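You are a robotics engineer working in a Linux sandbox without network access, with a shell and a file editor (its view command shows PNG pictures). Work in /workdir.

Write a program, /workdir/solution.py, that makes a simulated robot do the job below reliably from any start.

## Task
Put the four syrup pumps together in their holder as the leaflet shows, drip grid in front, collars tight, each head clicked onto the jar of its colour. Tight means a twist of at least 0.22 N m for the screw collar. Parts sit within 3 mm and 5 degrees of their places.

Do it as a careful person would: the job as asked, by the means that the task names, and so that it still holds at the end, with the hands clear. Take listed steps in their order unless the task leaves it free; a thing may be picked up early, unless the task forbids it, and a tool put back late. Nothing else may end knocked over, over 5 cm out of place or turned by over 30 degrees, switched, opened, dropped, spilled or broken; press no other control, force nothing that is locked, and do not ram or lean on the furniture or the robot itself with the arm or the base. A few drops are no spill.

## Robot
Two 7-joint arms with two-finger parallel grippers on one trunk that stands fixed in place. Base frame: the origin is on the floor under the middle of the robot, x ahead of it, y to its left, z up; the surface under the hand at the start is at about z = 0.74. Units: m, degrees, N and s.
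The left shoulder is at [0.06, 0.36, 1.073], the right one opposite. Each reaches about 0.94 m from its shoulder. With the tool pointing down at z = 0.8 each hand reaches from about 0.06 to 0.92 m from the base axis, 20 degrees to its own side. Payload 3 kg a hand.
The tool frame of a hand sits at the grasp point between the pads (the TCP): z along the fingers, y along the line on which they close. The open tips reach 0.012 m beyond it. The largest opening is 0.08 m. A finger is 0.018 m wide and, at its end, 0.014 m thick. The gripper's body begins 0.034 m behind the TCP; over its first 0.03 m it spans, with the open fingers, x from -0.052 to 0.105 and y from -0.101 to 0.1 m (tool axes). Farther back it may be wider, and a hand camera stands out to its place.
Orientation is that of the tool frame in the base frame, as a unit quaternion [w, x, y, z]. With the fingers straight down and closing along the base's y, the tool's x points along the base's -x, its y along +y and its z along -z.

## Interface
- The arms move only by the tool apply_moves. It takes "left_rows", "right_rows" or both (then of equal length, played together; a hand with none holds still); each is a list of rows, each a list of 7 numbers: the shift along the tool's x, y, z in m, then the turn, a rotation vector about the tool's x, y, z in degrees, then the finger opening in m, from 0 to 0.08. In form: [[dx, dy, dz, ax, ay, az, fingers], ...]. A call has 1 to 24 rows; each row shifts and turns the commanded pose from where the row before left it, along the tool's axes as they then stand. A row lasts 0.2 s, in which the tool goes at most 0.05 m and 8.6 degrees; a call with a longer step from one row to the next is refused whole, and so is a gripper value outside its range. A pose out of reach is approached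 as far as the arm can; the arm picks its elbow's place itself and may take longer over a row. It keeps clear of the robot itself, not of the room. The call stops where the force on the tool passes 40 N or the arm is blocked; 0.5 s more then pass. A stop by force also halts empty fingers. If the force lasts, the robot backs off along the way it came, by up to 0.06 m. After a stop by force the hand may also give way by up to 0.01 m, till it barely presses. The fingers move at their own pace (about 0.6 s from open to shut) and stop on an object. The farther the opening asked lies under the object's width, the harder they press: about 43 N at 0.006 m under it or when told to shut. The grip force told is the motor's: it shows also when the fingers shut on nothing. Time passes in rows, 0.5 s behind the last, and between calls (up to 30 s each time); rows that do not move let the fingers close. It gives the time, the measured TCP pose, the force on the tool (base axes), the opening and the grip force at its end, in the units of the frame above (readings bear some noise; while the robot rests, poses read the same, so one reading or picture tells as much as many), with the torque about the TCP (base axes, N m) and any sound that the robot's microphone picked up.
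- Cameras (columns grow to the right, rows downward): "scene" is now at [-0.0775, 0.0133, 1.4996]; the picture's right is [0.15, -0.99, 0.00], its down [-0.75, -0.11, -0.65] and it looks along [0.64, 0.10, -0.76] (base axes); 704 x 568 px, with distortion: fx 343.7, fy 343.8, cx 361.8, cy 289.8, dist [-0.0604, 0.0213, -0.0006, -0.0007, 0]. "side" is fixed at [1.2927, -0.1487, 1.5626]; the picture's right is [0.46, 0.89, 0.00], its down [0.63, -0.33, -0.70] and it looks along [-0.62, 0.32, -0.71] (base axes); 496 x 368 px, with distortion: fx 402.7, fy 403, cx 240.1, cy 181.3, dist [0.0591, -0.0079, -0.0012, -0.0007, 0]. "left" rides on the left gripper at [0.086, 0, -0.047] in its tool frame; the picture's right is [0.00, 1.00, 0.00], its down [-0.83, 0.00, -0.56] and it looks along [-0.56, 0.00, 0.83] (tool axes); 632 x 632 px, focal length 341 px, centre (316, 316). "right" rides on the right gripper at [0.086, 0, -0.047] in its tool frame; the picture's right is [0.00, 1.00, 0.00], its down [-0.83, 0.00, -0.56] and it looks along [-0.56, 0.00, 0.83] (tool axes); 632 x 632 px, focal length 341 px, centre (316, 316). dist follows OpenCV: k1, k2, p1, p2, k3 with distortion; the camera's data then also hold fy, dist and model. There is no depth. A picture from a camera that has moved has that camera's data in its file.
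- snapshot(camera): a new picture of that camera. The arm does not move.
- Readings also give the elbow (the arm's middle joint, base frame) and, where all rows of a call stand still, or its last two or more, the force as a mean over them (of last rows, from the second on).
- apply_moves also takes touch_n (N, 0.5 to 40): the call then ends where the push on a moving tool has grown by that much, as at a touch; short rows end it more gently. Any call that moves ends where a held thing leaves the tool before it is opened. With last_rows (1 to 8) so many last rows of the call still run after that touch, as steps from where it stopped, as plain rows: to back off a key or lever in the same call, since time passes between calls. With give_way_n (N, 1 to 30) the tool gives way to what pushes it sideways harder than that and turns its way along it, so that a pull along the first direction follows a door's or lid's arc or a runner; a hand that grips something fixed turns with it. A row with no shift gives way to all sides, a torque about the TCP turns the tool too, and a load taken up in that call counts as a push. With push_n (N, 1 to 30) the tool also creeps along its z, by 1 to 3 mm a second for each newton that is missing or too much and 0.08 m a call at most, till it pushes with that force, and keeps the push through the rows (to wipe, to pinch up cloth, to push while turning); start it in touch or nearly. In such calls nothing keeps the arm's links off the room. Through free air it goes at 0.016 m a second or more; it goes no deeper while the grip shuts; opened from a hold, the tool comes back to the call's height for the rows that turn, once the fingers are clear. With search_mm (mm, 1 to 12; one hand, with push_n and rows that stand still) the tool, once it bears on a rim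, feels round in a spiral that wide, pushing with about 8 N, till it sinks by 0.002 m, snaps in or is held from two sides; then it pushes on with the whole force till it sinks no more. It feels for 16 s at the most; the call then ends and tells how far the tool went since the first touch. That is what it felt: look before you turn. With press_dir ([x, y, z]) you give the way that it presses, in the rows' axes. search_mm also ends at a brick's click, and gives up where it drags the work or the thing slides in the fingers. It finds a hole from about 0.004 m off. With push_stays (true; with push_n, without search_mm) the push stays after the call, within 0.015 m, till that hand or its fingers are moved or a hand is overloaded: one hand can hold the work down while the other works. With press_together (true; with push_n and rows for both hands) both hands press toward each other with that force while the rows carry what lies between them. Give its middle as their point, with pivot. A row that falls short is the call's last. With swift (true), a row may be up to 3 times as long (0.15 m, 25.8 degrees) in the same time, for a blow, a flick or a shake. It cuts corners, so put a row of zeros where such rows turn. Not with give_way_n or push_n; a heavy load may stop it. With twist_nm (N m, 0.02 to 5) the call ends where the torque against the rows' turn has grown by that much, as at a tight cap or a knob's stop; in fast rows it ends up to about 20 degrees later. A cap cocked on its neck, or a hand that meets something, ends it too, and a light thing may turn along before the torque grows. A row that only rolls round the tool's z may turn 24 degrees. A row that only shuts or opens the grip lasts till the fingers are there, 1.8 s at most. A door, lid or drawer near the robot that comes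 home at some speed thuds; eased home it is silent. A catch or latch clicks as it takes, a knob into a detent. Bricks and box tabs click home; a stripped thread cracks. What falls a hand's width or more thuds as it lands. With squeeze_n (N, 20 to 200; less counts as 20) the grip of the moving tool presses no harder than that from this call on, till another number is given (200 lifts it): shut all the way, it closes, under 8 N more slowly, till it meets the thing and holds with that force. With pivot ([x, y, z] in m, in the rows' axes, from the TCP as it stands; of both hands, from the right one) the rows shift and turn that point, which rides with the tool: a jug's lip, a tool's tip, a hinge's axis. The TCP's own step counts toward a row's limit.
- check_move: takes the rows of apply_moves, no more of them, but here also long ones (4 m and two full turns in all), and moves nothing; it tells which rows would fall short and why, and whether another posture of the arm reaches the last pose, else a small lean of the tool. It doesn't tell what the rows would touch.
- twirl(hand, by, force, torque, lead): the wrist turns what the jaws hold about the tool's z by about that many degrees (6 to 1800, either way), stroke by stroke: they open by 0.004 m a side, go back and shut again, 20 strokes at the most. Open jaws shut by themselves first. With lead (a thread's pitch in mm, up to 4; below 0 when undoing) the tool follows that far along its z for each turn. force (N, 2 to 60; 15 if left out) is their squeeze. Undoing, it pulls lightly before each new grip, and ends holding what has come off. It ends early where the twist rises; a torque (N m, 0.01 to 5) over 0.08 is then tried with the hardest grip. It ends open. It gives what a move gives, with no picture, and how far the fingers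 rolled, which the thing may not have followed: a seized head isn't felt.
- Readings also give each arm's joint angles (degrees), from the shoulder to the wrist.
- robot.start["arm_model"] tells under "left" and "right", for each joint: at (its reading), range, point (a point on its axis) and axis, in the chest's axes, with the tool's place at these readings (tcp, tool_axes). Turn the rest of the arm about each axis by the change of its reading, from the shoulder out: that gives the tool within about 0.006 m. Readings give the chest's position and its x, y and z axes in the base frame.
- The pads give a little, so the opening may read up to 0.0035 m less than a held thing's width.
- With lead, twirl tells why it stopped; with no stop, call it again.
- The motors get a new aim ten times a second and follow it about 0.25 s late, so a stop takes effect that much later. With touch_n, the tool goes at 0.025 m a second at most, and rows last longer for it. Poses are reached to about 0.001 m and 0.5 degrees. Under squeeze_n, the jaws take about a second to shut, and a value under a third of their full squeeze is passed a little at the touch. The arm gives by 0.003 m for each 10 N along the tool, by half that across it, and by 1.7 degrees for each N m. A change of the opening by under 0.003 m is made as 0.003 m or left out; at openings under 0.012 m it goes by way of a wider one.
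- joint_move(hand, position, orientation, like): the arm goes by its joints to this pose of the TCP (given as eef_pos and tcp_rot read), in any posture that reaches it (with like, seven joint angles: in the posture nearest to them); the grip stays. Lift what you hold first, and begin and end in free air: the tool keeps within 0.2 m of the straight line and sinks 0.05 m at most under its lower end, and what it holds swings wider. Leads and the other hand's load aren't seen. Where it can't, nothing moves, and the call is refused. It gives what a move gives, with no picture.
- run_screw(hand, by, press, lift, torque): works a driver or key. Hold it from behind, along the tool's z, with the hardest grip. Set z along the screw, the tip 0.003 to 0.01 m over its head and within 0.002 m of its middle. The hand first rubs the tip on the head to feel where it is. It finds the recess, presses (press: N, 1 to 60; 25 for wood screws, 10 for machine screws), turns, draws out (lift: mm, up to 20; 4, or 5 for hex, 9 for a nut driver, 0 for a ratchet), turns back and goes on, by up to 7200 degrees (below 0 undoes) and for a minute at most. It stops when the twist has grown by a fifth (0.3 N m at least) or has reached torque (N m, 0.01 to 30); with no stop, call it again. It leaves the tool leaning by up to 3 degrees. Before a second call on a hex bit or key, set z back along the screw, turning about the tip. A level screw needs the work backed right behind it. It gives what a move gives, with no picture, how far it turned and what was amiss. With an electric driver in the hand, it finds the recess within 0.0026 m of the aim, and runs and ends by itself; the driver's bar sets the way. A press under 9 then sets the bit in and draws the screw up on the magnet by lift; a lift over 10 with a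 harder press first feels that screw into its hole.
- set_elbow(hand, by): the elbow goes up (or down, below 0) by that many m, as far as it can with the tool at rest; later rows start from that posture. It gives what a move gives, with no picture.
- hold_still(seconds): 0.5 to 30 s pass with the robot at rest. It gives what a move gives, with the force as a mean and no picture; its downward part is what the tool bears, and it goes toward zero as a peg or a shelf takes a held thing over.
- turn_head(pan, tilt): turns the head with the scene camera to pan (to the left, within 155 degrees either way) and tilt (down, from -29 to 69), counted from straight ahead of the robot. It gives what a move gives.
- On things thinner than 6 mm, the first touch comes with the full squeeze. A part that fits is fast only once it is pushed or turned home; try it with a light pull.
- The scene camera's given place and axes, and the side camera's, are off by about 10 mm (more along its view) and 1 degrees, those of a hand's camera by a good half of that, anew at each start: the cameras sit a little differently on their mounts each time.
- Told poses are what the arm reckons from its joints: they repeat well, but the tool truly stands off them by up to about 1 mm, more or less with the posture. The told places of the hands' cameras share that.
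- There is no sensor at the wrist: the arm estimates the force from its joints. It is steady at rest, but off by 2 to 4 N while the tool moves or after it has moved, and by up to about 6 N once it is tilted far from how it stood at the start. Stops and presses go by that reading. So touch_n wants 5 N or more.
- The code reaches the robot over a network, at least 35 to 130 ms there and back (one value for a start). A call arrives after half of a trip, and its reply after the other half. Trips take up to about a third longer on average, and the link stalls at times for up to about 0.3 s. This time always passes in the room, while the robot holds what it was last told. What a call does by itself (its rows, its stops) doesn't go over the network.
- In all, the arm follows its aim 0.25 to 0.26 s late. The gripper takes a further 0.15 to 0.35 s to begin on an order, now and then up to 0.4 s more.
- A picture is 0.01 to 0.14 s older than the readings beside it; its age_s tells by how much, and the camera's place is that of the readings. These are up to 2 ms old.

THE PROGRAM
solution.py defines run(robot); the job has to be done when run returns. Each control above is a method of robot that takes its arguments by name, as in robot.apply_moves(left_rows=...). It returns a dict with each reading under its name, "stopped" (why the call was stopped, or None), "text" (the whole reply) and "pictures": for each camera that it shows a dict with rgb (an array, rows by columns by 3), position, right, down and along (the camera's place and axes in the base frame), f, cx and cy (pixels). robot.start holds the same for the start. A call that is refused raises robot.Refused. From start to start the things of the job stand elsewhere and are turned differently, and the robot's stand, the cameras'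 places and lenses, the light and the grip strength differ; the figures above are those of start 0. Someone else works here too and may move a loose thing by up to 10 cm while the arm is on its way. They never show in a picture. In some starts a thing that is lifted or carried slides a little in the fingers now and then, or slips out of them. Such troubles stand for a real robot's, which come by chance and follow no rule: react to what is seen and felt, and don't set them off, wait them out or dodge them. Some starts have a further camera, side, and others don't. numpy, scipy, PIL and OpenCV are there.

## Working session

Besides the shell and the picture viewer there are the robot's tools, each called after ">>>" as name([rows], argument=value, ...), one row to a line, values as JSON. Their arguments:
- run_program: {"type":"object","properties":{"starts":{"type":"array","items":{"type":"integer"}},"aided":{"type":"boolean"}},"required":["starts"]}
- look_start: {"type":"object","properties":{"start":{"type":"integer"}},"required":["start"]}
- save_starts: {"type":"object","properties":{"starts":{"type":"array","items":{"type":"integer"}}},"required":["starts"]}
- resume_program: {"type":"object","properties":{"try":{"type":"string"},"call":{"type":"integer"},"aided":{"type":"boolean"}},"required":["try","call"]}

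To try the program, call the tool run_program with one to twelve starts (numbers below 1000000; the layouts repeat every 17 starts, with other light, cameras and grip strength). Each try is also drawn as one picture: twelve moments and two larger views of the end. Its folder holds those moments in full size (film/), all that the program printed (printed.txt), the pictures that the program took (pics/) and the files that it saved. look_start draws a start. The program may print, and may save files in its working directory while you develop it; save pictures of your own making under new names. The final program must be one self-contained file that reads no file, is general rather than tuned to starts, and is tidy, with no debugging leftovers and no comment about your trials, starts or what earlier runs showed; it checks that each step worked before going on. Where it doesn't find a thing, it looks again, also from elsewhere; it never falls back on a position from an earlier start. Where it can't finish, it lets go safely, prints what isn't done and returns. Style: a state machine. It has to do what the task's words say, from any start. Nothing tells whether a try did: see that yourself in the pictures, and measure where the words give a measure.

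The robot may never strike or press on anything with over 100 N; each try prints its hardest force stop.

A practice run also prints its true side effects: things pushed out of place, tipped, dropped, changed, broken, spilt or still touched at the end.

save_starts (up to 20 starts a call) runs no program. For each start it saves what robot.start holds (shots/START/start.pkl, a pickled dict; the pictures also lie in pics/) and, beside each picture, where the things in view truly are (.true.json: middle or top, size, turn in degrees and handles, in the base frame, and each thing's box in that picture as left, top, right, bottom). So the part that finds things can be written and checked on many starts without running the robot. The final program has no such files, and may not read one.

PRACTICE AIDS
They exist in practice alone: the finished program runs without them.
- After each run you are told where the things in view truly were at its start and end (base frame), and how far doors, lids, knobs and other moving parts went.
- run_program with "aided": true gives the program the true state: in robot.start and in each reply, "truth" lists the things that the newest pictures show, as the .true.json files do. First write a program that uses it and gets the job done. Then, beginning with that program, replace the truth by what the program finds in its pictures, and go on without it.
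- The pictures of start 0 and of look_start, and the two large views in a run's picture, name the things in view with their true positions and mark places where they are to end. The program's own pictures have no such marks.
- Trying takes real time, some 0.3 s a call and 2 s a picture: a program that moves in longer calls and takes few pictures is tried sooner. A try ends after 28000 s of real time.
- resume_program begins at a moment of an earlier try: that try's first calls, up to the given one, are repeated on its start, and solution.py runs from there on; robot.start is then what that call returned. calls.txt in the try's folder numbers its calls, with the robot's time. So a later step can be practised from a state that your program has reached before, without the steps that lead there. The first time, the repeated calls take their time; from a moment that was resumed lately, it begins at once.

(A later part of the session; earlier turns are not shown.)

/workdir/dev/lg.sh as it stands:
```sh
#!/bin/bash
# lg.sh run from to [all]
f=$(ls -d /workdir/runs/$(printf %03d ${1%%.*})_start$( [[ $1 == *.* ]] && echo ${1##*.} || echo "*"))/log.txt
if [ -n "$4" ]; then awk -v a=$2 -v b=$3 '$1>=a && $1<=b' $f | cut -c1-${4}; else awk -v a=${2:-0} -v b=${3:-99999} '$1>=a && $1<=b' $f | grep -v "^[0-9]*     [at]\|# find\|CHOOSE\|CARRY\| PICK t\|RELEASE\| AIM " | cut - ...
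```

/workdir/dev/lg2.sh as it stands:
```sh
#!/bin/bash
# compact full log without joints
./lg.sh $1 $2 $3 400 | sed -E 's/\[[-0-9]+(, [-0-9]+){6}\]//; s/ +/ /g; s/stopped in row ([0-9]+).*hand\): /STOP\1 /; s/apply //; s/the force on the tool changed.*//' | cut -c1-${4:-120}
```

>>> run_program(starts=[18,25,32,20,22,23], aided=true)

```text
start 18: the program ran to its end; ended at 3034 s after 1803 calls; force stops 0; side effects: none; picture: runs/032_start18/film.png
truly, at the start (base frame, m): drip grid middle [0.801, 0.041, 0.75], turned -95.0 degrees; strawberry syrup jar middle [0.801, 0.275, 0.792], turned -98.0 degrees; pump body middle [0.802, -0.195, 0.752], turned 99.0 degrees; pineapple syrup jar middle [0.722, 0.273, 0.792], turned -92.0 degrees; pump body middle [0.718, 0.05, 0.777], turned -59.0 degrees; mint syrup jar middle [0.838, 0.419, 0.792], turned -106.0 degrees; pump body middle [0.936, -0.288, 0.752], turned -90.0 degrees; grape syrup jar middle [0.739, 0.367, 0.792], turned -83.0 degrees; pump body middle [0.776, -0.407, 0.752], turned 78.0 degrees; screw collar middle [0.602, -0.239, 0.749], turned -30.0 degrees; red pump head middle [0.62, 0.308, 0.754], turned 78.0 degrees; screw collar middle [0.603, -0.37, 0.749], turned -11.0 degrees; yellow pump head middle [0.739, 0.462, 0.754], turned -67.0 degrees; screw collar middle [0.64, -0.456, 0.749], turned 87.0 degrees; green pump head middle [0.563, 0.218, 0.754], turned -48.0 degrees; screw collar middle [0.681, -0.436, 0.749], turned -10.0 degrees
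truly, at the end (base frame, m): drip grid middle [0.635, 0.0, 0.754], turned -90.0 degrees; strawberry syrup jar middle [0.706, 0.135, 0.796], turned -90.0 degrees; pump body middle [0.706, 0.046, 0.825], turned 105.0 degrees; pineapple syrup jar middle [0.705, 0.046, 0.796], turned -90.0 degrees; pump body middle [0.705, -0.046, 0.825], turned 21.0 degrees; mint syrup jar middle [0.704, -0.045, 0.796], turned -180.0 degrees; pump body middle [0.705, -0.136, 0.825], turned -56.0 degrees; grape syrup jar middle [0.705, -0.135, 0.796], turned -90.0 degrees; pump body middle [0.706, 0.136, 0.825], turned -124.0 degrees; screw collar middle [0.501, 0.039, 0.749], turned -111.0 degrees; red pump head middle [0.62, 0.308, 0.754], turned 78.0 degrees; screw collar middle [0.603, -0.37, 0.749], turned -11.0 degrees; yellow pump head middle [0.739, 0.462, 0.754], turned -67.0 degrees; screw collar middle [0.64, -0.456, 0.749], turned 87.0 degrees; green pump head middle [0.563, 0.218, 0.754], turned -48.0 degrees; screw collar middle [0.681, -0.436, 0.749], turned -10.0 degrees
carry: dropped on purpose
carry: dropped on purpose
release: the body is not where it was put
carry: dropped on purpose
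fit: the collar does not go home
fit: the collar does not go home
fit: the collar does not go home
pick: the collar is no longer where it was
fit: the collar does not go home
fit: the collar does not go home
fit: the collar does not go home
fit: the collar does not go home
fit: the collar does not go home
fit: the collar does not go home
fit: the collar does not go home
dev stop
Not done: collar not fitted, collar not fitted, collar not fitted, collar not fitted, red head not fitted, yellow head not fitted, green head not fitted, purple head not fitted
calls 1803 t 3034 real 3343 cpu 388

start 25: the program ran to its end; ended at 2932 s after 1712 calls; force stops 1, the hardest at 40 N; side effects: none; picture: runs/032_start25/film.png
truly, at the start (base frame, m): drip grid middle [0.538, 0.048, 0.75], turned 95.0 degrees; strawberry syrup jar middle [0.479, -0.24, 0.792], turned 103.0 degrees; pump body middle [0.673, 0.581, 0.752], turned 76.0 degrees; pineapple syrup jar middle [0.586, -0.175, 0.792], turned 85.0 degrees; pump body middle [0.919, 0.454, 0.752], turned -7.0 degrees; mint syrup jar middle [0.477, -0.372, 0.792], turned 128.0 degrees; pump body middle [0.493, 0.49, 0.752], turned -12.0 degrees; grape syrup jar middle [0.578, -0.325, 0.792], turned 84.0 degrees; pump body middle [0.72, 0.188, 0.758], turned -171.0 degrees; screw collar middle [0.758, 0.261, 0.749], turned -6.0 degrees; red pump head middle [0.705, -0.262, 0.754], turned 73.0 degrees; screw collar middle [0.848, 0.266, 0.749], turned 87.0 degrees; yellow pump head middle [0.722, -0.39, 0.754], turned 66.0 degrees; screw collar middle [0.73, 0.356, 0.749], turned -117.0 degrees; green pump head middle [0.805, -0.157, 0.754], turned -145.0 degrees; screw collar middle [0.665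, 0.474, 0.749], turned 96.0 degrees
truly, at the end (base frame, m): 
fit: the grid does not go home
fit: the hand was stopped: stopped in row 4 (left hand): the held thing left the tool; the commanded pose is now the measured one
settle: the hand was stopped: stopped in row 19 (left hand): the force on the tool passed its limit at 40 N (the readings are from after the stop); the commanded pose is now the measured one
carry: dropped on purpose
carry: dropped on purpose
pick: the left hand has no free way
fit: the hand was stopped: stopped in row 13 (left hand): the arm was blocked; the commanded pose is now the measured one
The green jar is not in its seat.
carry: dropped on purpose
carry: dropped on purpose
fit: the collar does not go home
recover: the hand was stopped: stopped in row 11 (left hand): the held thing left the tool; the commanded pose is now the measured one
fit: the collar does not go home
fit: the collar does not go home
fit: the collar does not go home
fit: the collar does not go home
fit: the collar does not go home
dev stop
Not done: collar not fitted, collar not fitted, collar not fitted, red head not fitted, yellow head not fitted, green head not fitted, purple head not fitted
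calls 1712 t 2932 real 3112 cpu 283

start 32: the program ran to its end; ended at 2940 s after 1732 calls; force stops 2, the hardest at 40 N; side effects: none; picture: runs/032_start32/film.png
truly, at the start (base frame, m): drip grid middle [0.802, 0.003, 0.75], turned -91.0 degrees; strawberry syrup jar middle [0.811, 0.271, 0.792], turned -109.0 degrees; pump body middle [0.464, -0.035, 0.752], turned 44.0 degrees; pineapple syrup jar middle [0.724, 0.264, 0.792], turned -101.0 degrees; pump body middle [0.882, -0.318, 0.752], turned -17.0 degrees; mint syrup jar middle [0.893, 0.372, 0.792], turned -66.0 degrees; pump body middle [0.609, -0.364, 0.753], turned 114.0 degrees; grape syrup jar middle [0.725, 0.35, 0.792], turned -92.0 degrees; pump body middle [0.808, -0.52, 0.758], turned 58.0 degrees; screw collar middle [0.566, -0.238, 0.749], turned -155.0 degrees; red pump head middle [0.553, 0.312, 0.754], turned -103.0 degrees; screw collar middle [0.537, -0.316, 0.749], turned -110.0 degrees; yellow pump head middle [0.717, 0.453, 0.754], turned 76.0 degrees; screw collar middle [0.614, -0.477, 0.749], turned 93.0 degrees; green pump head middle [0.519, 0.167, 0.754], turned -101.0 degrees; screw collar middle [0.751, -0.467, 0.749], turned -87.0 degrees
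truly, at the end (base frame, m): drip grid middle [0.634, 0.0, 0.754], turned -90.0 degrees; strawberry syrup jar middle [0.704, 0.135, 0.796], turned 0.0 degrees; pump body middle [0.705, 0.136, 0.825], turned -18.0 degrees; pineapple syrup jar middle [0.705, 0.045, 0.796], turned -90.0 degrees; pump body middle [0.704, -0.137, 0.825], turned 48.0 degrees; mint syrup jar middle [0.704, -0.044, 0.796], turned -90.0 degrees; pump body middle [0.703, -0.044, 0.825], turned -166.0 degrees; grape syrup jar middle [0.705, -0.136, 0.796], turned -90.0 degrees; pump body middle [0.705, 0.045, 0.825], turned -24.0 degrees; screw collar middle [0.705, 0.045, 0.844], turned 136.0 degrees; red pump head middle [0.553, 0.312, 0.754], turned -103.0 degrees; screw collar middle [0.537, -0.316, 0.749], turned -110.0 degrees; yellow pump head middle [0.717, 0.453, 0.754], turned 76.0 degrees; screw collar middle [0.614, -0.477, 0.749], turned 93.0 degrees; green pump head middle [0.519, 0.167, 0.754], turned -101.0 degrees; screw collar middle [0.499, -0.041, 0.749], turned -6.0 degrees
release: the body is not where it was put
carry: dropped on purpose
carry: the hand was stopped: stopped in row 5 (left hand): the held thing left the tool; the commanded pose is now the measured one
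fit: the green jar does not go home
pick: the left hand has no free way
carry: dropped on purpose
carry: dropped on purpose
carry: dropped on purpose
fit: the collar does not go home
fit: the collar does not go home
fit: the collar does not go home
fit: the collar does not go home
recover: the hand was stopped: stopped in row 11 (left hand): the held thing left the tool; the commanded pose is now the measured one
fit: the collar does not go home
fit: the collar does not go home
fit: the collar does not go home
dev stop
Not done: collar not fitted, collar not fitted, collar not fitted, red head not fitted, yellow head not fitted, green head not fitted, purple head not fitted
calls 1732 t 2939 real 3124 cpu 238

start 20: the program ran to its end; ended at 1342 s after 802 calls; force stops 1, the hardest at 40 N; side effects: none; picture: runs/032_start20/film.png
truly, at the start (base frame, m): drip grid middle [0.752, 0.075, 0.75], turned -92.0 degrees; strawberry syrup jar middle [0.823, 0.34, 0.792], turned 54.0 degrees; pump body middle [0.67, -0.096, 0.777], turned 31.0 degrees; pineapple syrup jar middle [0.719, 0.305, 0.792], turned -111.0 degrees; pump body middle [0.508, -0.482, 0.752], turned 70.0 degrees; mint syrup jar middle [0.784, 0.471, 0.792], turned -104.0 degrees; pump body middle [0.917, -0.235, 0.752], turned -114.0 degrees; grape syrup jar middle [0.702, 0.434, 0.792], turned -92.0 degrees; pump body middle [0.587, 0.058, 0.756], turned 8.0 degrees; screw collar middle [0.506, -0.184, 0.749], turned -61.0 degrees; red pump head middle [0.541, 0.362, 0.754], turned -94.0 degrees; screw collar middle [0.529, -0.257, 0.749], turned 171.0 degrees; yellow pump head middle [0.665, 0.542, 0.754], turned 137.0 degrees; screw collar middle [0.578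, -0.391, 0.749], turned 130.0 degrees; green pump head middle [0.451, 0.242, 0.754], turned -68.0 degrees; screw collar middle [0.766, -0.374, 0.749], turned -82.0 degrees
truly, at the end (base frame, m): drip grid middle [0.584, 0.05, 0.754], turned -90.0 degrees; strawberry syrup jar middle [0.655, 0.185, 0.796], turned 91.0 degrees; pump body middle [0.657, 0.005, 0.825], turned 27.0 degrees; pineapple syrup jar middle [0.656, 0.095, 0.796], turned -90.0 degrees; pump body middle [0.656, -0.086, 0.825], turned -109.0 degrees; mint syrup jar middle [0.656, 0.006, 0.796], turned -90.0 degrees; pump body middle [1.062, -0.269, 0.753], turned -175.0 degrees; grape syrup jar middle [0.655, -0.086, 0.796], turned -90.0 degrees; pump body middle [0.654, 0.184, 0.825], turned -26.0 degrees; screw collar middle [0.506, -0.184, 0.749], turned -61.0 degrees; red pump head middle [0.541, 0.362, 0.754], turned -94.0 degrees; screw collar middle [0.529, -0.257, 0.749], turned 171.0 degrees; yellow pump head middle [0.665, 0.542, 0.754], turned 137.0 degrees; screw collar middle [0.578, -0.391, 0.749], turned 130.0 degrees; green pump head middle [0.45, 0.244, 0.754], turned -74.0 degrees; screw collar middle [0.766, -0.374, 0.749], turned -82.0 degrees
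pick: the body is not seen between the fingers
carry: dropped on purpose
pick: the fingers met something
pick: the red jar is no longer where it was
The yellow jar is not in its seat.
fit: the yellow jar does not go home
carry: dropped on purpose
No body can be taken.
No body can be taken.
Not done: body not fitted, collar not fitted, collar not fitted, collar not fitted, collar not fitted, red head not fitted, yellow head not fitted, green head not fitted, purple head not fitted
calls 802 t 1342 real 1427 cpu 190

start 22: the program ran to its end; ended at 1763 s after 963 calls; force stops 0; side effects: none; picture: runs/032_start22/film.png
truly, at the start (base frame, m): drip grid middle [0.753, 0.16, 0.75], turned -98.0 degrees; strawberry syrup jar middle [0.772, 0.441, 0.792], turned -67.0 degrees; pump body middle [0.713, -0.056, 0.752], turned -97.0 degrees; pineapple syrup jar middle [0.661, 0.412, 0.792], turned 3.0 degrees; pump body middle [0.867, -0.168, 0.752], turned -80.0 degrees; mint syrup jar middle [0.797, 0.545, 0.792], turned -97.0 degrees; pump body middle [0.598, 0.011, 0.758], turned -4.0 degrees; grape syrup jar middle [0.664, 0.497, 0.792], turned 94.0 degrees; pump body middle [0.757, -0.295, 0.752], turned 134.0 degrees; screw collar middle [0.582, -0.078, 0.749], turned -173.0 degrees; red pump head middle [0.477, 0.395, 0.754], turned -93.0 degrees; screw collar middle [0.454, -0.121, 0.749], turned -98.0 degrees; yellow pump head middle [0.532, 0.59, 0.754], turned 66.0 degrees; screw collar middle [0.517, -0.228, 0.749], turned -117.0 degrees; green pump head middle [0.495, 0.331, 0.754], turned -102.0 degrees; screw collar middle [0.65, -0.308, 0.749], turned -92.0 degrees
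truly, at the end (base frame, m): drip grid middle [0.584, 0.15, 0.754], turned -90.0 degrees; strawberry syrup jar middle [0.656, 0.286, 0.796], turned -90.0 degrees; pump body middle [0.654, 0.104, 0.825], turned 121.0 degrees; pineapple syrup jar middle [0.655, 0.195, 0.796], turned 0.0 degrees; pump body middle [0.655, 0.195, 0.825], turned 109.0 degrees; mint syrup jar middle [0.654, 0.104, 0.796], turned -89.0 degrees; pump body middle [0.655, 0.286, 0.825], turned -146.0 degrees; grape syrup jar middle [0.655, 0.015, 0.796], turned 91.0 degrees; pump body middle [0.655, 0.015, 0.825], turned -180.0 degrees; screw collar middle [0.655, 0.195, 0.844], turned -176.0 degrees; red pump head middle [0.477, 0.395, 0.754], turned -93.0 degrees; screw collar middle [0.655, 0.015, 0.844], turned -103.0 degrees; yellow pump head middle [0.532, 0.59, 0.754], turned 66.0 degrees; screw collar middle [0.129, -0.113, 0.055], turned 29.0 degrees; green pump head middle [0.495, 0.331, 0.754], turned -102.0 degrees; screw collar middle [0.654, 0.104, 0.844], turned -94.0 degrees
release: the body is not where it was put
carry: dropped on purpose
carry: dropped on purpose
carry: dropped on purpose
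carry: dropped on purpose
No collar can be taken.
No collar can be taken.
Not done: collar not fitted, red head not fitted, yellow head not fitted, green head not fitted, purple head not fitted
calls 963 t 1763 real 2117 cpu 222

start 23: the program ran to its end; ended at 3095 s after 1838 calls; force stops 0; side effects: none; picture: runs/032_start23/film.png
truly, at the start (base frame, m): drip grid middle [0.772, 0.135, 0.75], turned -97.0 degrees; strawberry syrup jar middle [0.765, 0.403, 0.792], turned 167.0 degrees; pump body middle [0.627, -0.102, 0.753], turned -91.0 degrees; pineapple syrup jar middle [0.679, 0.377, 0.792], turned -89.0 degrees; pump body middle [0.579, 0.074, 0.756], turned 159.0 degrees; mint syrup jar middle [0.767, 0.5, 0.792], turned -75.0 degrees; pump body middle [0.787, -0.354, 0.752], turned -115.0 degrees; grape syrup jar middle [0.677, 0.496, 0.792], turned -70.0 degrees; pump body middle [0.552, -0.044, 0.763], turned -39.0 degrees; screw collar middle [0.553, -0.132, 0.749], turned -127.0 degrees; red pump head middle [0.453, 0.301, 0.754], turned -67.0 degrees; screw collar middle [0.473, -0.17, 0.749], turned -117.0 degrees; yellow pump head middle [0.579, 0.565, 0.754], turned -88.0 degrees; screw collar middle [0.543, -0.345, 0.749], turned -102.0 degrees; green pump head middle [0.499, 0.233, 0.754], turned -103.0 degrees; screw collar middle [0.655, -0.376, 0.749], turned -94.0 degrees
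truly, at the end (base frame, m): drip grid middle [0.585, 0.1, 0.754], turned 90.0 degrees; strawberry syrup jar middle [0.656, 0.235, 0.796], turned 180.0 degrees; pump body middle [0.657, 0.235, 0.825], turned -49.0 degrees; pineapple syrup jar middle [0.655, 0.144, 0.796], turned 0.0 degrees; pump body middle [0.655, -0.035, 0.825], turned 82.0 degrees; mint syrup jar middle [0.656, 0.054, 0.796], turned -90.0 degrees; pump body middle [0.657, 0.053, 0.825], turned -146.0 degrees; grape syrup jar middle [0.655, -0.035, 0.796], turned -91.0 degrees; pump body middle [0.653, 0.144, 0.825], turned -96.0 degrees; screw collar middle [0.655, -0.035, 0.844], turned -134.0 degrees; red pump head middle [0.453, 0.301, 0.754], turned -67.0 degrees; screw collar middle [0.461, 0.061, 0.749], turned 146.0 degrees; yellow pump head middle [0.579, 0.565, 0.754], turned -88.0 degrees; screw collar middle [0.543, -0.345, 0.749], turned -102.0 degrees; green pump head middle [0.499, 0.233, 0.754], turned -103.0 degrees; screw collar middle [0.655, -0.376, 0.749], turned -94.0 degrees
fit: the grid does not go home
recover: the hand was stopped: stopped in row 8 (left hand): the held thing left the tool; the commanded pose is now the measured one
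fit: the grid does not go home
aim: the grid is not seen between the fingers
carry: dropped on purpose
fit: the yellow jar does not go home
carry: dropped on purpose
carry: dropped on purpose
carry: dropped on purpose
fit: the collar does not go home
fit: the collar does not go home
fit: the collar does not go home
fit: the collar does not go home
fit: the collar does not go home
fit: the collar does not go home
fit: the collar does not go home
dev stop
Not done: collar not fitted, collar not fitted, collar not fitted, red head not fitted, yellow head not fitted, green head not fitted, purple head not fitted
calls 1838 t 3095 real 3207 cpu 244
```

```bash
cd /workdir/dev; for s in 18 32 20 22 25 23; do echo == $s; ./lg2.sh 32.$s 0 3000 110 | awk '/FIT t.*grid/{f=1} f{print; n++} /CHOOSE|AIM/&&f{exit}' | grep -v "CHOOSE"; ./lg2.sh 32.$s 0 3000 110 | grep -A6 -m1 "SETTLE t" | grep T6; done
```

```text
== 18
139 FIT t266 left grid
140 l 4 [0.6321, 0.0383, 0.8153] [1.2, 0.0, -1.5] 0.0496 
141 l 13 T18 [0.6346, 0.0369, 0.7892] [0.0, 2.3, 0.0] 0.0496 
142 l 22 T7 [0.6345, 0.0276, 0.7878] [-1.8, 1.5, -0.5] 0.0496 STOP14 
142 RELEASE t274 left grid
143 l 1 [0.6347, 0.0274, 0.7887] [-1.2, 0.3, 0.4] 0.0736 
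144 l 12 [0.6344, 0.0279, 0.8895] [1.1, -0.3, -1.7] 0.0736 
146 # sits grid q0.62 n81 [3.6 0.3 1.5] [ 0.7 -0.4 -0.1] err [-3.1 0.4 2.5]
151 l 20 T6 [0.6348, 0.0011, 0.7814] [-0.1, 0.5, 2.4] 0.0396 STOP15 
== 32
144 FIT t251 left grid
145 l 4 [0.6319, 0.0078, 0.8147] [-1.2, -2.6, -0.7] 0.0501 
146 l 13 T18 [0.6344, 0.0051, 0.7872] [-2.1, -1.1, -0.5] 0.0498 
147 l 23 T7 [0.6342, -0.0182, 0.7884] [-2.6, 0.4, -2.8] 0.0498 
148 l 5 [0.6339, -0.0179, 0.8136] [-1.0, -1.1, -2.2] 0.0498 
148 AIM t262 left grid
170 r 20 T6 [0.6341, 0.0012, 0.7755] [-0.9, 1.2, 0.9] 0.0399 STOP20 
== 20
154 FIT t257 left grid
155 l 4 [0.582, 0.0419, 0.8139] [-0.5, -0.8, -2.6] 0.0499 
156 l 13 T18 [0.5845, 0.0437, 0.7873] [0.6, -2.4, -3.6] 0.0499 
157 l 23 T7 [0.5837, 0.0531, 0.7881] [-1.1, -2.6, -3.0] 0.0499 STOP14 
157 RELEASE t266 left grid
158 l 1 [0.5847, 0.0529, 0.7875] [-0.7, -1.6, -0.8] 0.0738 
159 l 12 [0.5825, 0.0534, 0.8903] [-0.6, -0.8, -1.7] 0.0738 
161 # sits grid q0.67 n95 [-1.1 -0. 0.4] [ 0.3 0. -0.2] err [-0.6 0.6 -0.4]
165 l 20 T6 [0.5852, 0.0496, 0.7755] [-1.2, -0.3, -1.1] 0.0397 STOP20 
== 22
195 FIT t319 left grid
196 l 4 [0.582, 0.142, 0.8158] [-0.7, 0.7, -0.5] 0.0494 
197 l 13 T18 [0.584, 0.1447, 0.7886] [-1.0, 0.0, -0.1] 0.0494 
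198 l 22 T7 [0.5837, 0.1567, 0.7888] [-0.1, -0.5, -1.0] 0.0494 STOP18 
198 RELEASE t328 left grid
199 l 1 [0.5849, 0.1569, 0.7889] [-0.8, 0.6, 0.9] 0.0745 
200 l 12 [0.5851, 0.1567, 0.89] [-1.0, -0.3, -0.6] 0.0745 
202 # sits grid q0.59 n95 [ 0.8 -0.7 3.8] [ 2.7 -0.2 -0.1] err [-1.3 0.2 -3.8]
== 25
131 FIT t221 right grid
132 r 4 [0.7178, 0.0588, 0.8153] [-1.4, 0.2, 0.5] 0.0494 
133 r 13 T18 [0.7142, 0.0561, 0.7886] [0.9, 0.2, 2.2] 0.0494 
134 r 22 T7 [0.7151, 0.0346, 0.7876] [-2.1, 0.2, 0.0] 0.0494 
135 r 5 [0.7146, 0.0348, 0.8142] [-0.1, -1.0, 0.5] 0.0494 
135 AIM t233 right grid
== 23
158 FIT t266 left grid
159 l 4 [0.5828, 0.0909, 0.8136] [0.5, -1.4, 1.0] 0.0499 
160 l 13 T18 [0.5854, 0.0928, 0.7873] [-0.3, -0.1, 0.9] 0.05 
161 l 22 T7 [0.5851, 0.1147, 0.786] [-0.5, -1.0, -0.2] 0.0499 
162 l 5 [0.5845, 0.1153, 0.8136] [0.7, -2.5, 0.2] 0.0499 
162 AIM t278 left grid
```

```bash
cd /workdir; wc -l src/*.py; ls dev; ls runs | tail -20
```

```text
   275 src/a_geometry.py
   196 src/b_vision.py
    61 src/c_calib.py
   221 src/d_search.py
   500 src/e_plan.py
   155 src/f_rig.py
   568 src/g_job.py
  1976 total
ba.py
base.py
data.py
e1.py
e2.py
e3.py
e4.py
e5.py
e6.py
e7.py
e8.py
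e9.py
ed.py
instr.py
lg.sh
lg2.sh
meas.py
mk.py
off.py
p1.py
p2.py
p3.py
p4.py
p5.py
p6.py
p7.py
q.py
show.py
smoke.py
sol.py
st.py
t1.py
t10.py
t11.py
t12.py
t2.py
t3.py
t4.py
t5.py
t6.py
t7.py
t8.py
t9.py
top.py
vw.py
x1.py
x2.py
xd.py
xh.py
xh2.py
028_start12
028_start13
028_start14
028_start15
028_start8
028_start9
029_start10
030_start10
031_start18
031_start20
031_start22
031_start23
031_start25
031_start32
032_start18
032_start20
032_start22
032_start23
032_start25
032_start32
```

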